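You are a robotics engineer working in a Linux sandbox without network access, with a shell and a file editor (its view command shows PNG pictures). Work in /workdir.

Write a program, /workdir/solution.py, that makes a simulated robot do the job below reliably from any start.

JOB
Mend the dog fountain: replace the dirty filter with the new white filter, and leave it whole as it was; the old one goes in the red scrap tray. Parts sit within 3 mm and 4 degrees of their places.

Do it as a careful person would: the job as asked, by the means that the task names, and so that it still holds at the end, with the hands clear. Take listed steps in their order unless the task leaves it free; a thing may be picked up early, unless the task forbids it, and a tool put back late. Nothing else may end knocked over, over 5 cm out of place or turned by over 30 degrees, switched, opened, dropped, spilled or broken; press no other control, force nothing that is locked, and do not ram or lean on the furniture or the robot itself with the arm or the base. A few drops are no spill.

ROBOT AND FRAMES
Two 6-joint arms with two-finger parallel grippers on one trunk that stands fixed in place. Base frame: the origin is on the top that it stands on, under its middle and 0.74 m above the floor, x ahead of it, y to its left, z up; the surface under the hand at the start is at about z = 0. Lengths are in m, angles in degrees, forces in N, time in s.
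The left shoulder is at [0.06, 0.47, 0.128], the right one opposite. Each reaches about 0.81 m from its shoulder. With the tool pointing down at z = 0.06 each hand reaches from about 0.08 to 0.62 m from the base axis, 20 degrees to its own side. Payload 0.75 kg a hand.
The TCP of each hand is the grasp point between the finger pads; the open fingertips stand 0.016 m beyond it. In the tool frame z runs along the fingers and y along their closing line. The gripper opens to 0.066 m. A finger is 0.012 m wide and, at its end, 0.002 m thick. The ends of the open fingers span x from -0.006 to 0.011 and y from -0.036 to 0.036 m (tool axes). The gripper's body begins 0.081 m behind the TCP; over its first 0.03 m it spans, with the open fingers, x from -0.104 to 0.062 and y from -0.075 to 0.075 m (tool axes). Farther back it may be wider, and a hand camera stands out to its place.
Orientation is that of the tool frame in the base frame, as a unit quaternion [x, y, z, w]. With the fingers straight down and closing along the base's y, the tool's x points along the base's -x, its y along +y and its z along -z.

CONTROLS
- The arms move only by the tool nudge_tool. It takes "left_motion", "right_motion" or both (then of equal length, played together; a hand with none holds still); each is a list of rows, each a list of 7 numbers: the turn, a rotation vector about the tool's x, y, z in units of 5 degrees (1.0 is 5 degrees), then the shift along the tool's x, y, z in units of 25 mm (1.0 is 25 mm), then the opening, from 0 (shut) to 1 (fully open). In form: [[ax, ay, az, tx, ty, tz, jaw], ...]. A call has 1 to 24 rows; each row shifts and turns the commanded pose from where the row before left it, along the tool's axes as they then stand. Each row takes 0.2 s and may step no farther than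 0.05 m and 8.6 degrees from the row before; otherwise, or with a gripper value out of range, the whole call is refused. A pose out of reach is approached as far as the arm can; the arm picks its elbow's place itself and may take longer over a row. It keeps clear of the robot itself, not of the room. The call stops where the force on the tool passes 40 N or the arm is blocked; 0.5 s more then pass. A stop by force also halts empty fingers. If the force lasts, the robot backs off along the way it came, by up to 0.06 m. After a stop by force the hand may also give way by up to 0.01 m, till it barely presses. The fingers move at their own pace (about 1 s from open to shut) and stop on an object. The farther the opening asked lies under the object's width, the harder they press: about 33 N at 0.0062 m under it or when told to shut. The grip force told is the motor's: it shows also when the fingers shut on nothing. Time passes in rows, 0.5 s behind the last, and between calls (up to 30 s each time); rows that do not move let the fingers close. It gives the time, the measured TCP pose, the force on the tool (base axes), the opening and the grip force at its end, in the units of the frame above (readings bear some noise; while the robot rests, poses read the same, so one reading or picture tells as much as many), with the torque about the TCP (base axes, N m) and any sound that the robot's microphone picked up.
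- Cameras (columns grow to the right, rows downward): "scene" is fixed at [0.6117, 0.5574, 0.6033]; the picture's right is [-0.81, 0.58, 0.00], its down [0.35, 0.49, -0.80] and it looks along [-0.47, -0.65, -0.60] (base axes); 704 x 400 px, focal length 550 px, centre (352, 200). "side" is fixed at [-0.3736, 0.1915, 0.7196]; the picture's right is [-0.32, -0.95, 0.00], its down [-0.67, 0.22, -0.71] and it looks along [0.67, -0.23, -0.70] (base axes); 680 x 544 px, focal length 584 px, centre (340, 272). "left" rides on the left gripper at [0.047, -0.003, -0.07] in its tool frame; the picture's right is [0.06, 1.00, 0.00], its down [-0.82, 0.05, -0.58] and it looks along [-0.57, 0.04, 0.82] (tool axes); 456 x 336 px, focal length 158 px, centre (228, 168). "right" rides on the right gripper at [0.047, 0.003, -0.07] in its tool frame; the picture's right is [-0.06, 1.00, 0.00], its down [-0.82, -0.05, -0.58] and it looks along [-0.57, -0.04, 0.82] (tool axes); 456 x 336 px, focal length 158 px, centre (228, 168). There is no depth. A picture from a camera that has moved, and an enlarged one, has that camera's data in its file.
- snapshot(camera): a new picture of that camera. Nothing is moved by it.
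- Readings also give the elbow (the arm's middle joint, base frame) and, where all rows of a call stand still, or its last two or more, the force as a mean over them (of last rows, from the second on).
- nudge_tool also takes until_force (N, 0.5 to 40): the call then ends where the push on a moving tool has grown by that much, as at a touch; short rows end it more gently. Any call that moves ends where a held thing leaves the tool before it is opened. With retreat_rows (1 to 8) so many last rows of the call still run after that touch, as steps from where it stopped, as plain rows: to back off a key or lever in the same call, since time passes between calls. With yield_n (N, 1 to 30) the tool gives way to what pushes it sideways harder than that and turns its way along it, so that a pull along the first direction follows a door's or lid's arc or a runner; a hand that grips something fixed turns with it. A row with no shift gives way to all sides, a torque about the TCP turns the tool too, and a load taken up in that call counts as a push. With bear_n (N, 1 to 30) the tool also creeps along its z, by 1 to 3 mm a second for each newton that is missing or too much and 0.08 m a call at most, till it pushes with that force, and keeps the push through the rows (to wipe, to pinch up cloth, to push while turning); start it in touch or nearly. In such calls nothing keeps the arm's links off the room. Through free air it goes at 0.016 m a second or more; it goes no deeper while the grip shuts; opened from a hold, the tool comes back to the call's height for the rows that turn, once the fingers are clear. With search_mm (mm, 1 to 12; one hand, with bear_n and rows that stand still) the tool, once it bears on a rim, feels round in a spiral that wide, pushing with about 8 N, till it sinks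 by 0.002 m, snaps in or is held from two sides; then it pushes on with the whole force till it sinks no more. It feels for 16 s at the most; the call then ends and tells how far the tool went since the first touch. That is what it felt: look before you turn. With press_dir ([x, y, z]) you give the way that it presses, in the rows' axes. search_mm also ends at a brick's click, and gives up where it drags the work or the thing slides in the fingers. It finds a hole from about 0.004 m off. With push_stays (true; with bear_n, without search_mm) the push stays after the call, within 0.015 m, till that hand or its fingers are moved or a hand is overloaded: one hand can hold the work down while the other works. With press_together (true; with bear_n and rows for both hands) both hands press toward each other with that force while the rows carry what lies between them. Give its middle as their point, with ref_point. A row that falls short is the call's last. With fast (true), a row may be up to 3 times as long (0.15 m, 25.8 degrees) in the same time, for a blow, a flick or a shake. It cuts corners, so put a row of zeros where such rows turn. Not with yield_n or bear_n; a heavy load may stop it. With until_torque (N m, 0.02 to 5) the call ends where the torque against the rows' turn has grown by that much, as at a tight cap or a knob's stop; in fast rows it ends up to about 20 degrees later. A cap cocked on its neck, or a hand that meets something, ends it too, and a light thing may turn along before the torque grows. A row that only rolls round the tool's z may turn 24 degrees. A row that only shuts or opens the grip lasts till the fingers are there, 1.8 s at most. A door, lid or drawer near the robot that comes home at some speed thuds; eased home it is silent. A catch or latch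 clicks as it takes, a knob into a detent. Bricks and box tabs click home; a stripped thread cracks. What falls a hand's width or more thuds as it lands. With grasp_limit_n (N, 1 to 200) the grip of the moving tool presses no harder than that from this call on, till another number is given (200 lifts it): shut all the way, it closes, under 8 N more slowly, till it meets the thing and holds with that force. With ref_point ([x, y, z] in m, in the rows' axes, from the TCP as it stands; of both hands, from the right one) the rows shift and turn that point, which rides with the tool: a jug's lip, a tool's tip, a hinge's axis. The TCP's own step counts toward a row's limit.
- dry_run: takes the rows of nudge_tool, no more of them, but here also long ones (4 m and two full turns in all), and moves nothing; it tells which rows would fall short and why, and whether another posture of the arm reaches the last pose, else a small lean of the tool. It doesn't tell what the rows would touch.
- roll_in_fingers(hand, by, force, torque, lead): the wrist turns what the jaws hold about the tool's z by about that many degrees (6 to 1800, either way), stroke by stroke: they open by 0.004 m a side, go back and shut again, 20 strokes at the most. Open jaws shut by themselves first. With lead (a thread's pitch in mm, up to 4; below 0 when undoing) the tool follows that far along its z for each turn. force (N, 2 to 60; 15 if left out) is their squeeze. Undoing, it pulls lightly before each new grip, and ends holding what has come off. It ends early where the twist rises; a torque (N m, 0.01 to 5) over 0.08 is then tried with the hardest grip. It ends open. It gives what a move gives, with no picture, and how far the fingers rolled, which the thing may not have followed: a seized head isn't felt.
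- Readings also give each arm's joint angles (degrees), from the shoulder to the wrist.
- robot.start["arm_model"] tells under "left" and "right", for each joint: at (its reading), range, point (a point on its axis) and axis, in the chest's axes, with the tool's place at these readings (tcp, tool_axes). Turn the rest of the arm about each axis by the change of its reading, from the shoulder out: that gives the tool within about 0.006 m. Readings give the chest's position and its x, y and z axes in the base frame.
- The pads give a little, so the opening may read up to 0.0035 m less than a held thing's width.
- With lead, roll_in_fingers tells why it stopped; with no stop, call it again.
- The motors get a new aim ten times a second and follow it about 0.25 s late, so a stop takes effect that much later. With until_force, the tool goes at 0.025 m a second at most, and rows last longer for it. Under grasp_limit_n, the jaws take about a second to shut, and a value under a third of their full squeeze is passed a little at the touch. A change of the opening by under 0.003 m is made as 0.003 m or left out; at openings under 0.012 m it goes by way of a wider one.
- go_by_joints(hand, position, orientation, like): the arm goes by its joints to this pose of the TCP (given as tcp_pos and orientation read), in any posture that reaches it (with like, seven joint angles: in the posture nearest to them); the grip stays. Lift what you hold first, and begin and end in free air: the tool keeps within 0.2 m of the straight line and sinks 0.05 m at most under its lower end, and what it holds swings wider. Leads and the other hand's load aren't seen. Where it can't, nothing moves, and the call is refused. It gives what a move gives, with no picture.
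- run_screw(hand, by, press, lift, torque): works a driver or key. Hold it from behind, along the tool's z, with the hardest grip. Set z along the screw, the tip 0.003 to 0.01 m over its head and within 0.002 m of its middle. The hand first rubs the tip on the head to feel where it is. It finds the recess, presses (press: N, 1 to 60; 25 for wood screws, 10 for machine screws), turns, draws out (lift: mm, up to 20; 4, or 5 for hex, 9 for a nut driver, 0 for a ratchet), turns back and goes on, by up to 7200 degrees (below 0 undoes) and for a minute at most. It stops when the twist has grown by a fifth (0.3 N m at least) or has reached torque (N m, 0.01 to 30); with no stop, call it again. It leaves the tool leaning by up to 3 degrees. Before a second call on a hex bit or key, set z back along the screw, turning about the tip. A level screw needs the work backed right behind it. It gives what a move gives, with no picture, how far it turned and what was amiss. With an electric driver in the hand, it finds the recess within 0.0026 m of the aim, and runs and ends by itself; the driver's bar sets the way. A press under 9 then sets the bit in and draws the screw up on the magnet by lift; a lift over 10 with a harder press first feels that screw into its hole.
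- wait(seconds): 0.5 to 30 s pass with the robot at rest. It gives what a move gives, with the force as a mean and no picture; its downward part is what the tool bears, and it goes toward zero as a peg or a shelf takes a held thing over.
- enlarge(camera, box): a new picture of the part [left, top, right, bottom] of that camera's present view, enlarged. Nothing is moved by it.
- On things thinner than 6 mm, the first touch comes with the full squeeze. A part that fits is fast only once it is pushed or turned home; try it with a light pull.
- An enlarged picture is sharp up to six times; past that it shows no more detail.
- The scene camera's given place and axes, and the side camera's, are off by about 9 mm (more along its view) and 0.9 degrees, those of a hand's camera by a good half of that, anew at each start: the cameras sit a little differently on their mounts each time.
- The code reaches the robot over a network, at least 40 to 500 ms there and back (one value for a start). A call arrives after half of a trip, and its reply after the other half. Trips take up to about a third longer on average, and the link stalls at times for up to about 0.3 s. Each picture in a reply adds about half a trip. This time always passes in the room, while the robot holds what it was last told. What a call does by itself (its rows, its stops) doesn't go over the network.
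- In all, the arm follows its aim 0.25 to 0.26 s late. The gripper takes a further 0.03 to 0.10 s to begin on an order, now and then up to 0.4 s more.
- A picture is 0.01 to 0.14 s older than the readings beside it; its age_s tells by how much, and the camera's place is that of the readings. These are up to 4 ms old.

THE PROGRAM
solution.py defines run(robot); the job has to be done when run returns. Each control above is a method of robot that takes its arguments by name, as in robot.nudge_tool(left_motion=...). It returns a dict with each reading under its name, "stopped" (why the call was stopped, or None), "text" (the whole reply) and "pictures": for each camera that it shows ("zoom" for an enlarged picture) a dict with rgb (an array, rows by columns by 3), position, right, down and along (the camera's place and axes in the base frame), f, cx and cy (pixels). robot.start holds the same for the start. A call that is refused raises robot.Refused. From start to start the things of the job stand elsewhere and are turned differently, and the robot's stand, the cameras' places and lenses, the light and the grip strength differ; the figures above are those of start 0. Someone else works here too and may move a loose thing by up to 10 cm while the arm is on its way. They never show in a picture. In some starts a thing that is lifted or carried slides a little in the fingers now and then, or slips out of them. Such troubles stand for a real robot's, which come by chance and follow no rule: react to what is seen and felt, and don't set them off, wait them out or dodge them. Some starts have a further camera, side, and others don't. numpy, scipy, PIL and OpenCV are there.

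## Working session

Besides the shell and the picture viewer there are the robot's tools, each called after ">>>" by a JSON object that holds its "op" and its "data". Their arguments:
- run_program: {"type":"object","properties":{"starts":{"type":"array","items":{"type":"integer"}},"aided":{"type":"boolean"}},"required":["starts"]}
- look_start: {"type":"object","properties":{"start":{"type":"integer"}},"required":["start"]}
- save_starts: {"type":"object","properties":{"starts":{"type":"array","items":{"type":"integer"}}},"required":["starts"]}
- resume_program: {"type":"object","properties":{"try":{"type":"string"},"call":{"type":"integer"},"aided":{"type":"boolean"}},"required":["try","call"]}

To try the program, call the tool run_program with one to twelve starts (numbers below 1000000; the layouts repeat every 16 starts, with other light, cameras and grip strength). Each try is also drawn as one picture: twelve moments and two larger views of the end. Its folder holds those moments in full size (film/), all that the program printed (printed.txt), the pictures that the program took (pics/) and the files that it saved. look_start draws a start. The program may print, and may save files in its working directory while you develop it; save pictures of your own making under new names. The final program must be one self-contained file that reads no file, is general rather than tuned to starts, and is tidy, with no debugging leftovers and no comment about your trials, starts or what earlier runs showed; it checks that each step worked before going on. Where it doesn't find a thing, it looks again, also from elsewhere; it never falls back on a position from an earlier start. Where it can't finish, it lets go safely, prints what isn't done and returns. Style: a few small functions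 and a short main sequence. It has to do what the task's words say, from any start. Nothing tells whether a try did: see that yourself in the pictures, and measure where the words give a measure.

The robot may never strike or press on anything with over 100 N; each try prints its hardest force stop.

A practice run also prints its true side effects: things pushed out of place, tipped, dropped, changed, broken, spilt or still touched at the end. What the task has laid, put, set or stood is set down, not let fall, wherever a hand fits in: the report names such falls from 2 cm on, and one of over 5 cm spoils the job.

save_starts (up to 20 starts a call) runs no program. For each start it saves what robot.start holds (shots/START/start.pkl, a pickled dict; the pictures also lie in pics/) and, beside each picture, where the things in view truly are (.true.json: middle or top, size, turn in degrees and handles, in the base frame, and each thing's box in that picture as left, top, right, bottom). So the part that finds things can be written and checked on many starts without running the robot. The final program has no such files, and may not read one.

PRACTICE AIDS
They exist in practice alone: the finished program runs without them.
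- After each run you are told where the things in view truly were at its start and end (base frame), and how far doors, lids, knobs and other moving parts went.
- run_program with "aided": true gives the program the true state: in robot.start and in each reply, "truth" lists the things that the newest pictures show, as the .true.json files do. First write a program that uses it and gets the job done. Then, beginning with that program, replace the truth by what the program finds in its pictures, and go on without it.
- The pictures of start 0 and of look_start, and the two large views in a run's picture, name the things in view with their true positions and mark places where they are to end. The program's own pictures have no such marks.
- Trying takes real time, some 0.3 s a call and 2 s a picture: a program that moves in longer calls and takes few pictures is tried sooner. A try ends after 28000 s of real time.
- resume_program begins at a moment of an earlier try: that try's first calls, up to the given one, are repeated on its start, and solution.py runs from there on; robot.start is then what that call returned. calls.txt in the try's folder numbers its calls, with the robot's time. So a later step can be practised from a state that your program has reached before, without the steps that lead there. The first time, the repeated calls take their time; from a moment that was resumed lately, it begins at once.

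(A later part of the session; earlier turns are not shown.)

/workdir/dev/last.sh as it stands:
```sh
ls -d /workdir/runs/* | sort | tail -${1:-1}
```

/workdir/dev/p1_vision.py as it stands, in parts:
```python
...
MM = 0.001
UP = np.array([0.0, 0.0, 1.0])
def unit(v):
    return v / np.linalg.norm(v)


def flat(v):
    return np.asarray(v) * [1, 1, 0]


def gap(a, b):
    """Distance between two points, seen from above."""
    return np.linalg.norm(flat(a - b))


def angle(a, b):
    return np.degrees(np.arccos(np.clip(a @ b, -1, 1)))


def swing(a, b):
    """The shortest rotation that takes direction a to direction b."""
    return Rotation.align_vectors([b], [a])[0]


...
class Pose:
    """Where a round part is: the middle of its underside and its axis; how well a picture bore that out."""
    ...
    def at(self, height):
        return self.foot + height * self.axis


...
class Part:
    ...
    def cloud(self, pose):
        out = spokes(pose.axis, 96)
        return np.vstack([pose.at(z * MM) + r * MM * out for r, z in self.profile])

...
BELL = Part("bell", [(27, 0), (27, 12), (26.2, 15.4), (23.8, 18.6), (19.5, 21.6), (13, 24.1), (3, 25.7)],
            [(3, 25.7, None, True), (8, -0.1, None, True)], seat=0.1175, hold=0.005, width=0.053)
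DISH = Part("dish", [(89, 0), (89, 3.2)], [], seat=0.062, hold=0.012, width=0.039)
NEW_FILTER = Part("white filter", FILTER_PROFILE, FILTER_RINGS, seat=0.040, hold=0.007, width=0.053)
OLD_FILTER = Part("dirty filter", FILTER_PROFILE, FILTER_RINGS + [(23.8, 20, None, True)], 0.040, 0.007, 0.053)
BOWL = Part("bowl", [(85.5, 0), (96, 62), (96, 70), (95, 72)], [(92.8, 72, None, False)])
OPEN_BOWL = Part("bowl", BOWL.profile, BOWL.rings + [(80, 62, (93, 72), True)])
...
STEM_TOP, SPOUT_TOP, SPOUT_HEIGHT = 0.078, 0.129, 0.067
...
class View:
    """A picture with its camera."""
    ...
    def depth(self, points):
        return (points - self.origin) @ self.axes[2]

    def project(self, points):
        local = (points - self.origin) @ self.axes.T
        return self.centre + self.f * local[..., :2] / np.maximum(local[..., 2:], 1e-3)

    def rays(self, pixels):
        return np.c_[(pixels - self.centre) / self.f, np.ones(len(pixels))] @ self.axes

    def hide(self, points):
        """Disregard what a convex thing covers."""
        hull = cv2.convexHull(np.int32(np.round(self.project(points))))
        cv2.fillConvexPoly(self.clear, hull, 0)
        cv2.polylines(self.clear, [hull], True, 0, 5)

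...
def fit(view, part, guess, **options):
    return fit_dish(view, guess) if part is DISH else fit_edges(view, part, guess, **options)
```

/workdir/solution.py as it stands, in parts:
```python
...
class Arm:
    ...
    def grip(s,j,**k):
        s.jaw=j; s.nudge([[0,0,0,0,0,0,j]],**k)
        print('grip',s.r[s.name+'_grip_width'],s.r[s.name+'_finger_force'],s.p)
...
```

View /tmp/a.png

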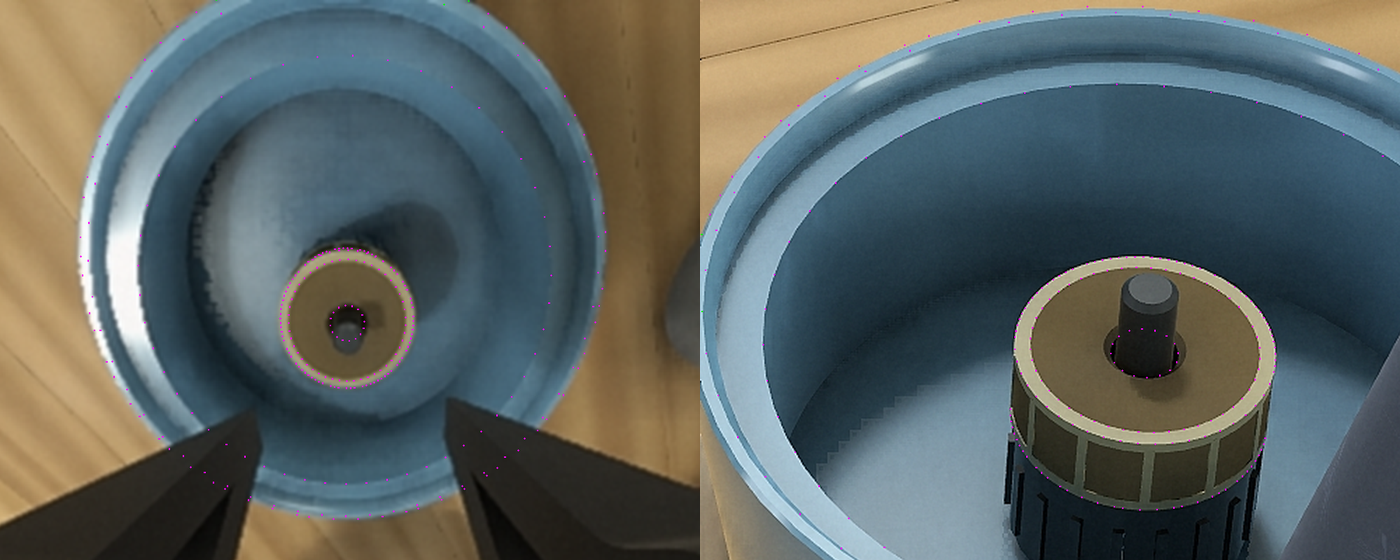

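```bash
cd /workdir/dev; cat > p2_hand.py <<'E'

# ---------------------------------------------------------------- the hands

TIP = np.array([0.004, 0.0, 0.016])     # middle of the fingertips, in the tool frame
TIP_CORNER = np.array([0.0095, 0.033, 0.016])
FINGER = MM * np.array([[11, -0.5, 17], [11, 3, 17], [-2, -0.5, 17], [20, 8, -28], [20, 50, -28],
                        [20, 50, -55], [-30, 50, -55], [-30, 3, -45]])
WRIST_LENGTH, ARM_REACH = 0.216, 0.575


class Trouble(Exception):
    """A step did not work; it may be tried again."""


def close_up(robot, camera, view, point, radius):
    """A picture of what lies within the radius round a point; view tells how the camera stands now."""
    size = np.array(view.image.shape[1::-1])
    share = max(2.3 * radius * view.f / max(view.depth(point), 0.01) / size[1], 1 / 6)
    if share > 0.8:
        return View(robot.snapshot(camera=camera)["pictures"][camera])
    corner = np.clip(view.project(point) - share * size / 2, 0, size * (1 - share))
    box = [int(v) for v in (*corner, *(corner + share * size))]
    return View(robot.enlarge(camera=camera, box=box)["pictures"]["zoom"])


class Hand:
    """One arm. Its places are those of the fingertips; its axes are the read ones less the droop that was seen."""

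    def __init__(self, robot, name):
        self.robot, self.name, self.reading = robot, name, robot.start
        self.shoulder = np.add(robot.start["chest position"], robot.start["arm_model"][name]["point"][1])
        self.jaw = 1.0
        self.held = None                    # the part in the fingers
        self.grip = None                    # and its pose in the tool frame
        self.droop = Rotation.identity()    # in the axes of the arm's upright plane
        self.mount = np.zeros(3)            # how far the camera sits from its given place
        self.lens = View(robot.start["pictures"][name])
        self.camera = self.read_axes.inv().apply([self.lens.origin - self.tcp, *self.lens.axes])

    @property
    def tcp(self):
        return np.array(self.reading[f"{self.name}_tcp_pos"])

    @property
    def read_axes(self):
        return Rotation.from_quat(self.reading[f"{self.name}_orientation"])

    @property
    def opening(self):
        return self.reading[f"{self.name}_grip_width"]

    @property
    def axes(self):
        return self.correction(self.tcp) * self.read_axes

    @property
    def tip(self):
        return self.tcp + self.axes.apply(TIP)

    @property
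    def load(self):
        """The pose of the held part."""
        return Pose(self.tcp + self.axes.apply(self.grip.foot), self.axes.apply(self.grip.axis))

    def note_grip(self, pose):
        self.grip = Pose(*self.axes.inv().apply([pose.foot - self.tcp, pose.axis]))

    def facing(self, point):
        x, y, _ = point - self.shoulder
        return Rotation.from_euler("z", np.arctan2(y, x))

    def correction(self, point):
        return self.facing(point) * self.droop * self.facing(point).inv()

    def stance(self, point, lean=0.0):
        """Fingers down, closing across the arm, leaning away from the shoulder."""
        return self.facing(point) * Rotation.from_euler("y", 180 - lean, degrees=True)

    def lean_for(self, point):
        """The least lean with which the fingertips reach the point."""
        for lean in range(0, 45, 3):
            if np.linalg.norm(point - self.stance(point, lean).apply([0, 0, WRIST_LENGTH]) - self.shoulder) < ARM_REACH:
                break
        return lean

    def rows(self, tip, axes, step):
        goal = tip - axes.apply(TIP)
        turn = (self.read_axes.inv() * self.correction(goal).inv() * axes).as_rotvec()
        count = int(max(np.linalg.norm(goal - self.tcp) / step, np.degrees(np.linalg.norm(turn)) / 6)) + 1
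        shifts = (self.read_axes * Rotation.from_rotvec(np.outer(np.arange(count), turn / count))).inv().apply(goal - self.tcp)
        return [[*map(float, np.degrees(turn) / 5 / count), *map(float, s / 0.025 / count), self.jaw] for s in shifts]

    def nudge(self, rows, **options):
        for first in range(0, len(rows), 24):
            self.reading = self.robot.nudge_tool(**{f"{self.name}_motion": rows[first:first + 24]}, **options)
            if self.held and self.opening < self.held.width - 0.012:
                part, self.held = self.held, None
                raise Trouble(f"the {part.name} slipped out of the fingers")
            if self.reading["stopped"]:
                return False
        return True

    def move(self, tip, axes=None, within=0.012, step=0.025):
        """Go in a straight line, then make up for what the soft joints fell short by."""
        axes = self.axes if axes is None else axes
        for _ in range(6):
            if not self.nudge(self.rows(tip, axes, step)):
                raise Trouble(f"the {self.name} arm was stopped: {self.reading['stopped']}")
            if np.linalg.norm(self.tip - tip) < within:
                return
        if np.linalg.norm(self.tip - tip) > 0.015:
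            raise Trouble(f"the {self.name} hand does not get to its place")

    def carry(self, foot, axis=UP, **options):
        """Bring the held part to a pose; the hand swings round with the arm."""
        turn = self.facing(foot) * self.facing(self.load.foot).inv()
        turn = swing(turn.apply(self.load.axis), axis) * turn
        self.move(foot + turn.apply(self.tip - self.load.foot), turn * self.axes, **options)

    def set_jaw(self, jaw):
        self.jaw = jaw
        self.nudge([[0, 0, 0, 0, 0, 0, jaw]])

    def mounted(self, view):
        view.origin = self.tcp + self.axes.apply(self.camera[0] + self.mount)
        view.axes = self.axes.apply(self.camera[1:])
        return view

    def look(self, point=None, radius=1.0):
        point = self.tip if point is None else point
        view = self.mounted(close_up(self.robot, self.name, self.mounted(self.lens), point, radius))
        for side in (-1, 1):
            view.hide(self.tcp + self.axes.apply((FINGER + [0, self.opening / 2, 0]) * [1, side, 1]))
        return view

    def level_by(self, pose):
        """Learn the droop from the seen pose of a part that stands level, and return that pose put right."""
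        turn, facing = swing(pose.axis, UP), self.facing(self.tcp)
        self.droop = facing.inv() * turn * facing * self.droop
        return Pose(self.tcp + turn.apply(pose.foot - self.tcp), UP, pose.score)

    def find_fingertips(self):
        """Learn where the camera sits from the open fingertips, seen against something lighter."""
        corners = self.tcp + self.axes.apply(TIP_CORNER * [[1, -1, 1], [1, 1, 1]])
        view = self.look(corners.mean(0), 0.036)
        grey, expected = view.image.mean(2), view.project(corners)
        dark = grey < np.mean([np.median(grey[view.clear == 0]), np.median(grey[:int(expected[:, 1].min())])])
        labels, _ = ndimage.label(ndimage.binary_opening(dark, iterations=2))
        rows, columns = np.indices(grey.shape)
        pixels = []
        for side, corner in zip((-1, 1), expected):
            near = (np.hypot(columns - corner[0], rows - corner[1]) < 0.2 * view.f) & (side * (columns - expected[:, 0].mean()) > 0)
            finger = near & (labels == np.bincount(labels[near & (view.clear == 0)], minlength=2)[1:].argmax() + 1)
            row, column = np.unravel_index(np.argmax(np.where(finger, -0.8 * side * columns - rows, -np.inf)), grey.shape)
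            pixels.append([column, row])
        across = np.cross(view.rays(np.array(pixels))[:, None], np.eye(3)).reshape(6, 3)
        wanted = (across.reshape(2, 3, 3) @ (corners - view.origin)[:, :, None]).ravel()
        shift = np.linalg.lstsq(across, wanted, rcond=None)[0]
        mount = self.mount + self.axes.inv().apply(shift)
        good = np.linalg.norm(across @ shift - wanted) < 0.0012 and np.linalg.norm(mount) < 0.025
        log('fingertips', self.name, mount * 1000, np.linalg.norm(across @ shift - wanted) * 1000)
        if good:
            self.mount = mount
        return good

E
cat > p3_try.py <<'E'

def measure(hand, part, guess, **options):
    view = hand.look(guess.at(part.height / 2), part.radius + 0.012)
    pose = fit(view, part, guess, **options)
    rec(view, part, guess, pose)
    if pose.score < 0.45:
        raise Trouble(f"the {part.name} is not where it was")
    return pose


def survey_fountain(hand, part, guess):
    spot = guess.foot + 0.21 * UP
    hand.move(flat(hand.tip) + max(hand.tip[2], 0.21) * UP)
    hand.move(spot, hand.stance(spot, hand.lean_for(spot)))
    hand.find_fingertips()
    pose = measure(hand, part, guess, reach=0.02, slack=(0.03, 10))
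    pose = hand.level_by(measure(hand, part, pose))
    log('droop', hand.name, hand.droop.as_rotvec(degrees=True))
    return pose


def take(hand, part, pose, lean, top, slack=(0.01, 5)):
    for height, within in ((top + 0.05, 0.01), (top + 0.012, 0.003), (part.hold + 0.004, 0.002)):
        hand.move(pose.at(height), swing(UP, pose.axis) * hand.stance(pose.foot, lean), within)
        pose = measure(hand, part, pose, slack=slack, reach=0.01 if height > top + 0.03 else 0.004)
    hand.move(pose.at(part.hold), swing(UP, pose.axis) * hand.stance(pose.foot, lean), 0.0012)
    hand.set_jaw(0.0)
    hand.note_grip(pose)
    log('gripped', part.name, hand.opening, hand.grip)
    if abs(hand.opening - part.width) > 0.005:
        raise Trouble('bad grip')
    hand.held = part
    see_load(hand)


def see_load(hand):
    view = hand.look()
    guess = hand.load
    pose = fit(view, hand.held, guess, slack=(0.006, 6))
    rec(view, hand.held, guess, pose)
    if pose.score > 0.45:
        hand.note_grip(pose)
    log('   grip', hand.grip, hand.opening)
    view.hide(hand.held.cloud(hand.load))
    return view


def lift(hand, height):
    start = hand.load
    while hand.load.foot[2] < height - 0.003:
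        hand.carry(flat(start.foot) + min(hand.load.foot[2] + 0.008, height) * UP, start.axis, within=0.02, step=0.004)
        log('   lift', (hand.load.foot - start.foot) * 1000, hand.reading[hand.name + '_contact_force'])


def let_go(hand, rise):
    hand.held = None
    hand.set_jaw(1.0)
    hand.move(hand.tip + rise * UP, step=0.01)


def set_down(hand, spot, rise):
    hand.carry(flat(spot) + hand.load.foot[2] * UP)
    see_load(hand)
    hand.carry(spot + 0.02 * UP, within=0.004)
    ok = hand.nudge(hand.rows(hand.tip - 0.03 * UP, hand.axes, 0.003), until_force=6)
    log('set down', hand.load, hand.reading['stopped'], hand.reading[hand.name + '_contact_force'])
    pose = hand.load
    let_go(hand, rise)
    return pose


def seat(hand, base_part, base, peg, rise):
    part = hand.held
    over = peg - base_part.seat
    end = part.seat - base_part.seat
    hand.carry(base.at(over + 0.014))
    for height, within in ((over + 0.012, 0.002), (over + 0.003, 0.0008), (over - 0.005, 0.002), (end + 0.006, 0.002), (end + 0.001, 0.002)):
        for _ in range(6):
            view = see_load(hand)
            seen = fit(view, base_part, base, slack=(0.004, 1.5))
            rec(view, base_part, base, seen)
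            if seen.score > 0.4:
                base = hand.level_by(seen) if base_part is DISH else Pose(seen.foot)
            miss = base.at(height) - hand.load.foot
            log('   seat', part.name, round(height - end, 4), 'miss', miss * 1000, 'tilt', round(angle(hand.load.axis, UP), 1), hand.reading[hand.name + '_contact_force'])
            if np.linalg.norm(flat(miss)) < within and abs(miss[2]) < 0.002:
                break
            hand.carry(base.at(height), within=0.02 if height < over else within, step=0.005)
    let_go(hand, rise)


def rest(hand):
    hand.move(flat(hand.tip) + max(hand.tip[2], 0.2) * UP)
    spot = flat(hand.shoulder) + [0.24, 0, 0.29]
    if gap(spot, hand.tip) > 0.08:
        hand.move(spot, hand.stance(spot), within=0.03, step=0.04)


def job(robot):
    hands = [Hand(robot, n) for n in ("left", "right")]
    c = Pose(flat(true('dog fountain bowl')))
    w = Pose(true('white filter') - 0.01 * UP)
    tray = flat(true('red scrap tray'))
    a = min(hands, key=lambda h: gap(h.shoulder, c.foot))
    b = min(hands, key=lambda h: gap(h.shoulder, w.foot))
    rest(hands[0] if a is hands[1] else hands[1])
    famA = w.foot[1] > 0
    dish_spot = c.foot + ([0.15, -0.17, 0] if famA else [-0.19, -0.1, 0]); bell_spot = c.foot + ([-0.03, -0.18, 0] if famA else [0.0, -0.17, 0])
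    if not famA: dish_spot = np.array([-0.05, -0.2, 0]); bell_spot = np.array([0.2, -0.31, 0])
    dish = survey_fountain(a, DISH, Pose(c.at(DISH.seat)))
    look_round(a)
    floor = dish.foot[2] - DISH.seat
    take(a, BELL, Pose(dish.at(BELL.seat - DISH.seat)), 0, BELL.height, slack=(0.004, 2))
    lift(a, floor + SPOUT_TOP + 0.012)
    bell = set_down(a, bell_spot + floor * UP, 0.16)
    a.move(dish.at(0.11), a.stance(dish.foot))
    take(a, DISH, dish, 0, SPOUT_HEIGHT)
    lift(a, floor + STEM_TOP + 0.014)
    parked = set_down(a, dish_spot + floor * UP, 0.12)
    if b is not a:
        rest(a)
    bowl = survey_fountain(b, OPEN_BOWL, Pose(flat(true('dog fountain bowl'))))
    lean = b.lean_for(bowl.at(0.12))
    log('lean', lean)
    take(b, OLD_FILTER, Pose(bowl.at(0.04)), lean, 0.038, slack=(0.004, 1.5))
    lift(b, bowl.foot[2] + STEM_TOP + 0.012)
    set_down(b, flat(true('red scrap tray')) + (bowl.foot[2] + 0.004) * UP, 0.1)
    take(b, NEW_FILTER, Pose(true('white filter') - 0.01 * UP), lean, 0.02, slack=(0.02, 12))
    lift(b, bowl.foot[2] + STEM_TOP + 0.014)
    seat(b, OPEN_BOWL, bowl, STEM_TOP, 0.09)
    if b is not a:
        rest(b)
    bowl = survey_fountain(a, OPEN_BOWL, Pose(flat(true('dog fountain bowl'))))
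    take(a, DISH, Pose(parked.foot), 0, SPOUT_HEIGHT)
    lift(a, bowl.foot[2] + STEM_TOP + 0.014)
    a.carry(bowl.at(STEM_TOP + 0.014) + 0.11 * unit(flat(a.tip - bowl.foot)))
    view = see_load(a); seen = fit(view, OPEN_BOWL, bowl, slack=(0.005, 1.5)); rec(view, OPEN_BOWL, bowl, seen)
    seat(a, BOWL, bowl, STEM_TOP, 0.10)
    dish = survey_fountain(a, DISH, Pose(bowl.at(DISH.seat)))
    a.move(bell.at(0.17), a.stance(bell.foot))
    take(a, BELL, Pose(bell.foot), 0, BELL.height)
    lift(a, bowl.foot[2] + SPOUT_TOP + 0.014)
    seat(a, DISH, dish, SPOUT_TOP, 0.07)
    dish = survey_fountain(a, DISH, dish)
    rest(a)


def look_round(a):
    tip, axes = a.tip, a.axes
    spot = flat(a.shoulder) + 0.36 * unit(flat(tip - a.shoulder)) + 0.27 * UP
    a.move(spot, a.stance(spot, -10))
    rec(a.look(), DISH, Pose(spot), Pose(spot), 'round')
    a.move(tip, axes)
E
cat > hooks.py <<'E'

# ---- development hooks
import pickle, traceback
np.set_printoptions(precision=1, suppress=True, linewidth=200)
Pose.__repr__ = lambda p: f"{np.round(p.foot*1000,1)} ax{np.round(np.degrees(p.axis[:2]),1)} s{p.score:.2f}"
STATE = {'n': 0, 't': 0, 'truth': {}, 'recs': [], 'pic': None}
def log(*a): print(f"[{STATE['n']} {STATE['t']:.0f}s]", *a)
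def true(name): return np.array(STATE['truth'][name]['centre'])
NAMES = {'bell': 'fountain bell', 'dish': 'fountain drinking dish', 'bowl': 'dog fountain bowl', 'white filter': 'white filter', 'dirty filter': 'dirty filter'}
def rec(view, part, guess, pose, tag=''):
    t = STATE['truth'].get(NAMES[part.name]); extra = ''
    if t: extra = f"-true {np.round((pose.at(t['size'][2]/2)-t['centre'])*1000,1)} tilt {t['tilt']}"
    log('   fit', tag, part.name, pose, 'moved', (pose.foot - guess.foot) * 1000, extra)
    STATE['recs'].append(dict(n=STATE['n'], tag=tag, part=part.name, rings=len(part.rings), guess=(guess.foot, guess.axis), pose=(pose.foot, pose.axis, pose.score), truth=dict(STATE['truth']),
        origin=view.origin, axes=view.axes, f=view.f, centre=view.centre, clear=np.packbits(view.clear > 0), png=cv2.imencode('.png', STATE['pic'][..., ::-1])[1]))
class Spy:
    def __init__(s, r): s.r = r; s.start = r.start; s.note(r.start)
    def note(s, rep):
        STATE['t'] = rep.get('t', STATE['t'])
        for t in rep.get('truth', []): STATE['truth'][t['name']] = t
        for p in rep.get('pictures', {}).values(): STATE['pic'] = p['rgb']
    def __getattr__(s, k):
        def f(**kw):
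            rep = getattr(s.r, k)(**kw); STATE['n'] += 1; s.note(rep)
            if rep.get('stopped'): log('STOPPED', rep['stopped'])
            for l in rep.get('text', '').splitlines():
                if any(w in l for w in ('sound', 'heard', 'thud', 'click', 'slid', 'short')): log('TEXT', l)
            return rep
        return f
def run(robot):
    try: job(Spy(robot))
    except Exception: print(traceback.format_exc()[-700:])
    pickle.dump(STATE['recs'], open('recs.pkl', 'wb'))
E
cat p1_vision.py p2_hand.py p3_try.py hooks.py > ../solution.py
```

```text
(no output)
```

>>> {"op": "run_program", "data": {"starts": [0], "aided": true}}

```text
start 0: the program ran to its end; ended at 370 s after 302 calls; force stops 0; side effects: none; picture: runs/010_start0/film.png
truly, at the start (base frame, m): dog fountain bowl middle [0.198, -0.1, 0.039], turned 129.0 degrees; white filter middle [0.139, 0.256, 0.016], turned -132.0 degrees; fountain drinking dish middle [0.198, -0.1, 0.075], turned 129.0 degrees; fountain spout middle [0.198, -0.1, 0.095], turned 129.0 degrees; fountain bell middle [0.198, -0.1, 0.13], turned 129.0 degrees; scrap tray top [0.011, 0.194, 0.004], turned 91.0 degrees; filter board middle [0.146, 0.192, 0.004], turned 93.0 degrees; red scrap tray middle [0.011, 0.194, 0.013], turned 91.0 degrees
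truly, at the end (base frame, m): dog fountain bowl middle [0.197, -0.101, 0.039], turned 129.0 degrees; white filter middle [0.197, -0.103, 0.05], turned -138.0 degrees; fountain drinking dish middle [0.197, -0.101, 0.075], turned 132.0 degrees; fountain spout middle [0.198, -0.101, 0.096], turned 130.0 degrees; fountain bell middle [0.198, -0.101, 0.133], turned 129.0 degrees; dirty filter middle [0.011, 0.191, 0.014], turned 104.0 degrees; scrap tray top [0.011, 0.194, 0.004], turned 91.0 degrees; orange t-shirt middle [0.38, -0.561, 0.011], its own corners (two of the hem, then the upper outer ends) [[0.26, -0.585, 0.013], [0.262, -0.52, 0.009], [0.348, -0.491, 0.009], [0.347, -0.634, 0.011]], the middle of its top edge [0.255, -0.564, 0.008], 27% lying open; filter board middle [0.146, 0.191, 0.004], turned 93.0 degrees
 3.7 -2.7 -0.2] tilt 0
[284 350s]    grip [ 6.5  0.1 23.2] ax[-0.4  0.2] s0.00 0.0529
[284 350s]    fit  dish [ 201.2 -103.8   61.4] ax[-0.1  0.1] s0.94 moved [ 0.4 -0.   0.2] -true [ 4.2 -2.8 -0.6] tilt 0
[284 350s]    seat bell 0.0065 miss [-0.8 -0.1 -5.4] tilt 1.0 [-0.2, 1.1, 2.1]
[286 352s]    fit  bell [ 201.4 -104.3  122.6] ax[0.1 0.2] s0.90 moved [-0.1 -0.1  0.1] -true [ 3.5 -2.2  0.6] tilt 1
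[286 352s]    grip [ 6.6  0.1 23.1] ax[-0.6  0. ] s0.00 0.0529
[286 352s]    fit  dish [ 200.8 -103.9   61.3] ax[-0.1 -0.1] s1.00 moved [-0.2 -0.3 -0.1] -true [ 3.8 -2.9 -0.7] tilt 0
[286 352s]    seat bell 0.0065 miss [-0.8  0.3  0.7] tilt 0.3 [-0.4, 0.5, 1.6]
[287 352s]    fit  bell [ 201.4 -104.2  122.5] ax[0.3 0.2] s0.90 moved [-0.  0. -0.] -true [ 3.4 -2.2  0.5] tilt 1
[287 352s]    grip [ 6.6  0.1 23.1] ax[-0.6 -0.1] s0.00 0.0529
[287 352s]    fit  dish [ 200.7 -103.9   61.4] ax[0.1 0.1] s1.00 moved [0.1 0.1 0.1] -true [ 3.7 -2.9 -0.6] tilt 0
[287 352s]    seat bell 0.006 miss [-0.5  0.4  0.3] tilt 0.2 [-0.4, 0.5, 1.6]
[288 352s]    fit  bell [ 201.5 -104.3  122.6] ax[0.1 0.2] s0.85 moved [ 0. -0.  0.] -true [ 3.5 -2.2  0.6] tilt 1
[288 352s]    grip [ 6.6  0.1 23.1] ax[-0.6 -0. ] s0.00 0.0529
[288 352s]    fit  dish [ 200.9 -103.8   61.6] ax[-0.2 -0.2] s1.00 moved [0.  0.1 0.2] -true [ 3.9 -2.8 -0.4] tilt 0
[288 352s]    seat bell 0.001 miss [-0.7  0.3 -4.5] tilt 0.5 [-0.4, 0.5, 1.6]
[290 355s]    fit  bell [ 201.7 -103.6  120.2] ax[0.4 0.1] s0.85 moved [-0.  0.  0.] -true [ 3.8 -2.6  0.2] tilt 1
[290 355s]    grip [ 6.6  0.1 23.1] ax[-0.5 -0. ] s0.00 0.0529
[290 355s]    fit  dish [ 200.6 -104.    61.6] ax[ 0.2 -0.1] s0.93 moved [-0.   0.1 -0.1] -true [ 3.7 -3.  -0.4] tilt 0
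[290 355s]    seat bell 0.001 miss [-0.9 -0.4 -2.1] tilt 0.3 [1.0, 1.7, 3.2]
[292 356s]    fit  bell [ 201.9 -103.5  119.7] ax[ 0.  -0.3] s0.85 moved [-0.  0. -0.] -true [ 3.9 -2.6 -0.3] tilt 0
[292 356s]    grip [ 6.6  0.1 23.1] ax[-0.7 -0.2] s0.00 0.0529
[292 356s]    fit  dish [ 201.1 -104.2   61.5] ax[-0.1  0.1] s0.86 moved [ 0.2 -0.1 -0.1] -true [ 4.1 -3.1 -0.5] tilt 0
[292 356s]    seat bell 0.001 miss [-0.9 -0.5 -1.7] tilt 0.4 [0.6, 2.8, 10.7]
[298 364s] fingertips right [3.9 2.  3.2] 0.31226726031769325
[299 364s]    fit  dish [ 200.4 -104.3   59.6] ax[0.1 0.3] s0.96 moved [-0.2 -0.2 -1.1] -true [ 3.4 -3.2 -2.4] tilt 0
[300 364s]    fit  dish [ 200.4 -104.4   59.4] ax[0.1 0.2] s1.00 moved [-0.  -0.1 -0.2] -true [ 3.4 -3.4 -2.6] tilt 0
[300 364s] droop right [ 2.5 -1.5  0. ]
```

```bash
cd /workdir; R=$(sh dev/last.sh); ls $R; cut -c1-170 $R/printed.txt | head -70
```

```text
calls.txt
film
film.png
pics
printed.txt
recs.pkl
solution.py
[5 8s] fingertips right [4.3 2.2 2.7] 0.3592598865907147
[6 8s]    fit  dish [ 208.2 -111.5   61. ] ax[-1.8  1.9] s0.96 moved [ 10.2 -11.5  -1. ] -true [  9.8 -11.1  -1. ] tilt 0
[7 8s]    fit  dish [ 208.2 -111.6   61.1] ax[-1.8  2.2] s1.00 moved [-0.  -0.1  0.1] -true [  9.8 -11.1  -1. ] tilt 0
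[7 8s] droop right [ 2.5 -1.4  0. ]
[9 11s]    fit round dish [ 187. -133.  270.] ax[0. 0.] s0.00 moved [0. 0. 0.] -true [-11. -33. 208.] tilt 0
[12 14s]    fit  bell [ 200.7 -102.6  116.2] ax[0.6 0.7] s0.95 moved [-0.3  0.4  0.1] -true [ 2.8 -2.4 -0.8] tilt 0
[15 17s]    fit  bell [ 201.7 -102.6  116.8] ax[0.3 0. ] s0.85 moved [ 1.  -0.   0.6] -true [ 3.7 -2.6 -0.2] tilt 0
[21 22s]    fit  bell [ 201.2 -102.6  116.5] ax[ 0.2 -0.7] s0.86 moved [-0.5 -0.  -0.3] -true [ 3.2 -2.8 -0.5] tilt 0
[26 29s] gripped bell 0.0528 [ 2.6 -0.  21.3] ax[-0.1  0.4] s0.00
[27 29s]    fit  bell [ 201.1 -102.6  116.9] ax[-0.  -1.2] s0.86 moved [-0.1  0.1  0.4] -true [ 3.1 -2.8 -0.1] tilt 0
[27 29s]    grip [ 2.6  0.1 20.8] ax[0.5 0.4] s0.00 0.0528
[28 31s] TEXT heard: pop
[28 31s]    lift [-0.2 -0.7  5.6] [-0.3, 2.4, -4.5]
[29 32s]    lift [-0.5 -1.6 13.1] [-1.1, 1.2, -3.6]
[30 34s]    lift [-0.  -0.1 21.7] [-1.7, 0.4, -2.6]
[32 36s]    fit  bell [ 168.9 -273.6  142.7] ax[-1.  -1.3] s0.98 moved [ 0.2 -0.3  0.2] -true [ 4.7 -2.9 -0.3] tilt 1
[32 36s]    grip [ 2.8 -0.2 20.6] ax[0.5 0.9] s0.00 0.0528
[35 42s] STOPPED stopped in row 9 (right hand): the force on the tool changed by as much as was asked; the commanded pose now lies on the row's line, as far along as the 
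[35 42s] set down [ 167.4 -280.5   -0.2] ax[0.  0.2] s0.00 stopped in row 9 (right hand): the force on the tool changed by as much as was asked; the commanded pose now li
[40 51s]    fit  dish [ 201.8 -102.8   60.9] ax[ 0.  -0.1] s1.00 moved [0.8 0.1 0.3] -true [ 3.8 -2.8 -1.1] tilt 0
[43 54s]    fit  dish [ 201.1 -102.1   61.2] ax[ 0.  -0.2] s0.95 moved [-0.6  0.7  0.4] -true [ 3.1 -2.2 -0.8] tilt 0
[46 57s]    fit  dish [ 201.1 -102.2   61.5] ax[ 0.1 -0.3] s0.73 moved [-0.1 -0.1  0.2] -true [ 3.1 -2.3 -0.5] tilt 0
[48 61s] gripped dish 0.0388 [ 4.   0.8 26.6] ax[ 0.2 -0.1] s0.00
[49 61s]    fit  dish [ 201.8 -102.8   60.8] ax[ 0.2 -0.1] s0.67 moved [ 0.8 -0.6 -0.6] -true [ 3.9 -1.8 -1.2] tilt 0
[49 61s]    grip [ 4.3 -0.1 27.3] ax[-0.1 -0.1] s0.00 0.0388
[50 62s]    lift [-0.7 -1.1  1.4] [0.7, 0.7, -4.4]
[51 64s] TEXT heard: pop
[51 64s]    lift [-1.3 -2.5  4.1] [-0.5, 0.9, -4.5]
[52 65s]    lift [ 0.4 -2.9  9.8] [-1.3, 2.2, -5.1]
[53 66s]    lift [ 0.3 -0.7 17.7] [0.9, 0.8, -4.3]
[54 68s]    lift [ 0.5 -0.5 25.2] [0.0, 1.6, -4.8]
[55 69s]    lift [ 0.5  1.3 30.7] [0.8, 0.5, -4.7]
[57 72s]    fit  dish [ 357.  -257.3  109.9] ax[ 6.2 -6.9] s0.00 moved [11.3  6.8 16.6] -true [14.4  2.2 15.7] tilt 3
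[57 72s]    grip [ 4.3 -0.1 27.3] ax[-0.1 -0.1] s0.00 0.0388
[60 78s] STOPPED stopped in row 10 (right hand): the force on the tool changed by as much as was asked; the commanded pose now lies on the row's line, as far along as the
[60 78s] set down [ 349.  -271.3   -1.3] ax[-0.   0.1] s0.00 stopped in row 10 (right hand): the force on the tool changed by as much as was asked; the commanded pose now
[67 93s] fingertips left [  2.4  -6.3 -10.9] 0.08213855168740158
[68 93s]    fit  bowl [190.4 -97.6  -0.2] ax[2.2 0.1] s0.78 moved [-6.6  3.4 -0.2] -true [-5.1  3.4 -0.2] tilt 0
[69 93s]    fit  bowl [190.2 -97.4  -0.2] ax[2.6 0.1] s0.82 moved [-0.2  0.2 -0.1] -true [-5.   3.6 -0.3] tilt 0
[69 93s] droop left [ 2.5 -0.5  0. ]
[69 93s] lean 15
[71 96s]    fit  dirty filter [199. -98.  43.] ax[-0.4  0.1] s0.95 moved [-0.9 -0.9  3.4] -true [1.9 3.  3. ] tilt 0
[76 101s]    fit  dirty filter [198.7 -97.3  40.7] ax[-0.3 -0.2] s0.93 moved [-0.3  0.7 -2.2] -true [1.7 3.6 0.7] tilt 0
[83 109s]    fit  dirty filter [198.3 -98.2  42.3] ax[-0.4  0.2] s0.89 moved [-0.4 -0.9  1.6] -true [1.3 2.8 2.3] tilt 0
[86 113s] gripped dirty filter 0.0527 [ 4.3 -0.  23.3] ax[-14.8   0.2] s0.00
[87 113s]    fit  dirty filter [198.5 -97.4  42.2] ax[-0.4  0. ] s0.80 moved [ 0.1  0.8 -0.1] -true [1.4 2.6 2.2] tilt 0
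[87 113s]    grip [ 5.   0.3 23.2] ax[-15.    0.1] s0.00 0.0527
[88 115s]    lift [-0.5  1.   3.6] [0.7, -0.7, -4.1]
[89 116s]    lift [-0.2  1.   8.6] [1.4, -1.7, -4.8]
[90 118s]    lift [ 0.1  0.4 18. ] [0.0, -0.7, -2.7]
[91 119s]    lift [-0.2  0.6 24.9] [0.2, 0.0, -3.9]
[92 121s]    lift [ 1.3  0.2 34.1] [-0.2, -0.5, -3.3]
[93 122s]    lift [ 1.2 -0.3 46.9] [-0.6, 3.8, -2.6]
[95 126s]    fit  dirty filter [  9.6 186.   90.2] ax[-0.1  3.1] s0.94 moved [-0.2 -1.9 -1.4] -true [-0.4  1.6  0.2] tilt 1
[95 126s]    grip [ 3.6  0.4 25.1] ax[-13.5   0.2] s0.00 0.0527
[98 132s] STOPPED stopped in row 9 (left hand): the force on the tool changed by as much as was asked; the commanded pose now lies on the row's line, as far along as the 
[98 132s] set down [ 11.9 191.7   4.3] ax[-0.2  0. ] s0.00 stopped in row 9 (left hand): the force on the tool changed by as much as was asked; the commanded pose now lie
[102 138s]    fit  white filter [139.4 255.    7.5] ax[-3.5 14.9] s0.94 moved [ 0.4 -1.   1.5] -true [-0.2  1.6  1.1] tilt 14
[104 140s]    fit  white filter [140.5 255.1   7.1] ax[-1.8 13.7] s1.00 moved [ 1.1  0.1 -0.3] -true [1.2 1.5 0.8] tilt 14
[110 146s]    fit  white filter [140.4 254.5   7. ] ax[-2.1 14. ] s1.00 moved [-0.  -0.7 -0.2] -true [1.1 0.9 0.7] tilt 14
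[115 153s] gripped white filter 0.0528 [ 4.2 -0.9 22.3] ax[-14.7  -0.3] s0.00
[116 153s]    fit  white filter [141.8 254.6   6.9] ax[-2.2 14. ] s1.00 moved [ 1.3  0.1 -0.1] -true [1.4 1.  0.6] tilt 14
[116 153s]    grip [ 3.8  0.4 22.4] ax[-14.7  -0.4] s0.00 0.0528
[117 155s]    lift [-3.4  5.1  2.2] [-1.5, 0.1, -3.6]
[118 156s]    lift [-0.3  1.5  9.3] [-0.7, -0.3, -3.4]
[119 158s]    lift [ 0.7 -0.6 17. ] [0.2, 0.1, -3.7]
[120 159s]    lift [-1.7  0.5 24. ] [-1.4, -0.7, -4.0]
[121 161s]    lift [ 1.7  0.6 31.8] [1.1, 1.3, -4.5]
[122 162s]    lift [-0.9  0.2 39.9] [1.5, 1.0, -3.5]
[123 164s]    lift [-1.1 -0.1 47.6] [-1.4, -0.2, -3.6]
```

```bash
cd /workdir; R=$(sh dev/last.sh); grep -E "TEXT|seat|fit  bowl" $R/printed.txt | cut -c1-135 | sed 's/    */ /g' | awk 'NR>4' | head -64; grep -c . $R/calls.txt; grep -cE "snapshot|enlarge" $R/calls.txt
```

```text
[130 174s] fit  bowl [198.9 -97.7 0.4] ax[-0.5 -0.3] s0.72 moved [-1.1 -0.6  0.8] -true [1.5 3.1 0.4] tilt 0
[130 174s] seat white filter 0.05 miss [-4.6 -2.6 -6. ] tilt 0.6 [-2.4, 9.3, -2.7]
[136 181s] fit  bowl [198.7 -97.4  -0.7] ax[-0.1 -0.4] s0.73 moved [-0.2  0.2 -1.1] -true [ 1.6  3.3 -0.7] tilt 0
[136 181s] seat white filter 0.05 miss [ 1.6 -0.3 -1.2] tilt 0.2 [3.5, -10.4, 0.2]
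[137 181s] fit  bowl [198.6 -97.2  -0.8] ax[-0.1 -0.7] s0.73 moved [-0.1  0.2 -0.1] -true [ 1.5  3.3 -0.8] tilt 0
[137 181s] seat white filter 0.041 miss [  1.5  -0.  -10.3] tilt 0.1 [3.5, -10.4, 0.2]
[144 189s] fit  bowl [198.9 -98.8 0.9] ax[-0.3  0.1] s0.84 moved [ 0.3 -1.6  1.7] -true [1.7 2.2 0.9] tilt 0
[144 189s] seat white filter 0.041 miss [-0.4 -0.2  3.5] tilt 0.2 [2.2, -8.0, 1.9]
[147 192s] fit  bowl [198.8 -97.9 0.3] ax[-0.2 -0.3] s0.78 moved [-0.1  1.  -0.5] -true [1.6 2.9 0.3] tilt 0
[147 192s] seat white filter 0.041 miss [-0.4  0.4 -0.5] tilt 0.1 [-1.5, 6.6, -2.5]
[148 192s] fit  bowl [198.6 -97.7 0.3] ax[-0.1 -0.4] s0.80 moved [-0.1  0.2 -0. ] -true [1.6 3.  0.3] tilt 0
[148 192s] seat white filter 0.033 miss [-0.5  0.5 -8.6] tilt 0.1 [-1.5, 6.6, -2.5]
[150 194s] fit  bowl [198.8 -98.2 0.3] ax[-0.3 -0.2] s0.86 moved [ 0.2 -0.5  0. ] -true [1.6 2.6 0.3] tilt 0
[150 194s] seat white filter 0.033 miss [-1.2  3.1 -6.6] tilt 1.0 [1.6, -5.7, 4.6]
[152 196s] fit  bowl [198.8 -98.7 0.7] ax[-0.4  0.1] s0.81 moved [-0.1 -0.4  0.4] -true [1.5 2.4 0.7] tilt 0
[152 196s] seat white filter 0.033 miss [-0.3 -0.4 -3.6] tilt 0.4 [1.6, -1.0, 1.4]
[154 197s] fit  bowl [199.4 -99.8 2.1] ax[-0.5  0.8] s0.82 moved [ 0.7 -1.1  1.4] -true [2.1 1.7 2.1] tilt 0
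[154 197s] seat white filter 0.033 miss [ 0.1 -1.3  0.3] tilt 0.4 [0.3, 1.8, 0.7]
[155 197s] fit  bowl [ 199.4 -100. 2.7] ax[-0.5  0.8] s0.82 moved [-0.1 -0.1  0.7] -true [2.  1.6 2.7] tilt 0
[155 197s] seat white filter 0.006 miss [  0. -1.4 -26.1] tilt 0.4 [0.3, 1.8, 0.7]
[157 200s] fit  bowl [199.3 -99. 1.1] ax[-0.9  0.6] s0.70 moved [-0. 1.  -1.7] -true [1.7 2.5 1. ] tilt 0
[157 200s] seat white filter 0.006 miss [ 1.1  0.2 -3. ] tilt 0.2 [-0.6, 1.4, 3.5]
[159 202s] fit  bowl [199.3 -99. 1.1] ax[-1.1  0.4] s0.76 moved [-0. 0. 0.1] -true [1.6 2.3 1.1] tilt 0
[159 202s] seat white filter 0.006 miss [ 1. 0.4 -0.8] tilt 0.2 [-1.4, 2.1, 4.3]
[160 202s] fit  bowl [199.3 -99. 1.2] ax[-0.9  0.7] s0.76 moved [-0.  -0. 0.1] -true [1.7 2.5 1.2] tilt 0
[160 202s] seat white filter 0.001 miss [ 1. 0.4 -5.7] tilt 0.2 [-1.4, 2.1, 4.3]
[162 204s] fit  bowl [199.1 -98.7 1. ] ax[-1. 0.2] s0.75 moved [-0.2  0.3 -0.2] -true [1.4 2.5 1. ] tilt 0
[162 204s] seat white filter 0.001 miss [ 0.7  0.8 -0.8] tilt 0.3 [-0.3, 1.6, 8.3]
[172 223s] fit  bowl [ 200.6 -104.5 -1.1] ax[-0.  -0.2] s0.74 moved [ 3.6 -3.5 -1.1] -true [ 3.6 -3.7 -1.1] tilt 0
[173 223s] fit  bowl [ 200.6 -104.6 -1.1] ax[-0.1 -0.2] s0.69 moved [ 0.  -0.1 -0. ] -true [ 3.6 -3.8 -1.1] tilt 0
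[201 259s] fit  bowl [ 200.2 -105.6 -1.1] ax[0. 0.] s0.00 moved [0. 0. 0.] -true [ 3.2 -4.6 -1.1] tilt 0
[203 262s] fit  bowl [ 200.2 -105.6 -1.1] ax[0. 0.] s0.00 moved [0. 0. 0.] -true [ 3.2 -4.6 -1.1] tilt 0
[203 262s] seat dish 0.028 miss [-1.5 -0.9 -3.5] tilt 0.4 [-1.5, -4.9, -3.1]
[206 264s] fit  bowl [ 200.2 -105.6 -1.1] ax[0. 0.] s0.00 moved [0. 0. 0.] -true [ 3.2 -4.6 -1.1] tilt 0
[206 264s] seat dish 0.028 miss [-0.  -1.2 -1. ] tilt 0.1 [0.1, 0.6, 0.3]
[207 264s] fit  bowl [ 200.2 -105.6 -1.1] ax[0. 0.] s0.00 moved [0. 0. 0.] -true [ 3.2 -4.6 -1.1] tilt 0
[207 264s] seat dish 0.019 miss [ -0. -1.1 -10. ] tilt 0.2 [0.1, 0.6, 0.3]
[210 268s] fit  bowl [ 200.2 -105.6 -1.1] ax[0. 0.] s0.00 moved [0. 0. 0.] -true [ 3.2 -4.6 -1.1] tilt 0
[210 268s] seat dish 0.019 miss [ 0.7 -0.3 -0. ] tilt 0.2 [-0.2, 0.1, 0.5]
[211 268s] fit  bowl [ 200.2 -105.6 -1.1] ax[0. 0.] s0.00 moved [0. 0. 0.] -true [ 3.2 -4.6 -1.1] tilt 0
[211 268s] seat dish 0.011 miss [ 0.7 -0.3 -8.1] tilt 0.2 [-0.2, 0.1, 0.5]
[213 270s] fit  bowl [ 200.2 -105.6 -1.1] ax[0. 0.] s0.00 moved [0. 0. 0.] -true [ 3.2 -4.6 -1.1] tilt 0
[213 270s] seat dish 0.011 miss [0.4 0.2 0.8] tilt 0.3 [0.9, 1.1, 0.1]
[214 270s] fit  bowl [ 200.2 -105.6 -1.1] ax[0. 0.] s0.00 moved [0. 0. 0.] -true [ 3.2 -4.6 -1.1] tilt 0
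[214 270s] seat dish 0.006 miss [ 0.3  0.2 -4.2] tilt 0.2 [0.9, 1.1, 0.1]
[216 272s] fit  bowl [ 200.2 -104.5 -1.8] ax[0.3 0.7] s0.62 moved [ 0. 1.1 -0.7] -true [ 3.5 -3.  -1.8] tilt 0
[216 272s] seat dish 0.006 miss [ 0.3  1.  -0.8] tilt 0.4 [0.0, 1.1, 0.5]
[217 272s] fit  bowl [ 200.3 -104.3 -1.6] ax[0.2 0.5] s0.62 moved [0.  0.1 0.1] -true [ 3.4 -3.  -1.6] tilt 0
[217 272s] seat dish 0.001 miss [ 0.3  1.2 -5.8] tilt 0.3 [0.0, 1.1, 0.5]
[219 275s] fit  bowl [ 200.3 -104.5 -1.9] ax[ 0.  -0.1] s0.66 moved [ 0.  -0.2 -0.3] -true [ 3.3 -3.6 -1.9] tilt 0
[219 275s] seat dish 0.001 miss [-0.  -0.5 -0.2] tilt 0.2 [0.6, 0.9, 2.5]
[261 329s] seat bell 0.0235 miss [-1.6  2.  -5.6] tilt 0.4 [-1.8, -5.0, -1.8]
[263 331s] seat bell 0.0235 miss [ 0.5 -0.9 -0.9] tilt 0.3 [-0.9, -4.6, -1.9]
[264 331s] seat bell 0.0145 miss [ 0.4 -0.9 -9.9] tilt 0.2 [-0.9, -4.6, -1.9]
[271 338s] seat bell 0.0145 miss [-0.2  1.5 -0.3] tilt 0.5 [-1.1, -1.1, -2.9]
[278 345s] seat bell 0.0145 miss [ 1.4  1.2 -0.9] tilt 0.3 [1.3, 3.3, 0.5]
[281 348s] seat bell 0.0145 miss [ 0.1 -0.2 -0.5] tilt 0.4 [0.4, 3.2, -0.2]
[282 348s] seat bell 0.0065 miss [ 0.2 -0.  -8.5] tilt 0.5 [0.4, 3.2, -0.2]
[284 350s] seat bell 0.0065 miss [-0.8 -0.1 -5.4] tilt 1.0 [-0.2, 1.1, 2.1]
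[286 352s] seat bell 0.0065 miss [-0.8  0.3  0.7] tilt 0.3 [-0.4, 0.5, 1.6]
[287 352s] seat bell 0.006 miss [-0.5  0.4  0.3] tilt 0.2 [-0.4, 0.5, 1.6]
[288 352s] seat bell 0.001 miss [-0.7  0.3 -4.5] tilt 0.5 [-0.4, 0.5, 1.6]
[290 355s] seat bell 0.001 miss [-0.9 -0.4 -2.1] tilt 0.3 [1.0, 1.7, 3.2]
[292 356s] seat bell 0.001 miss [-0.9 -0.5 -1.7] tilt 0.4 [0.6, 2.8, 10.7]
302
81
```

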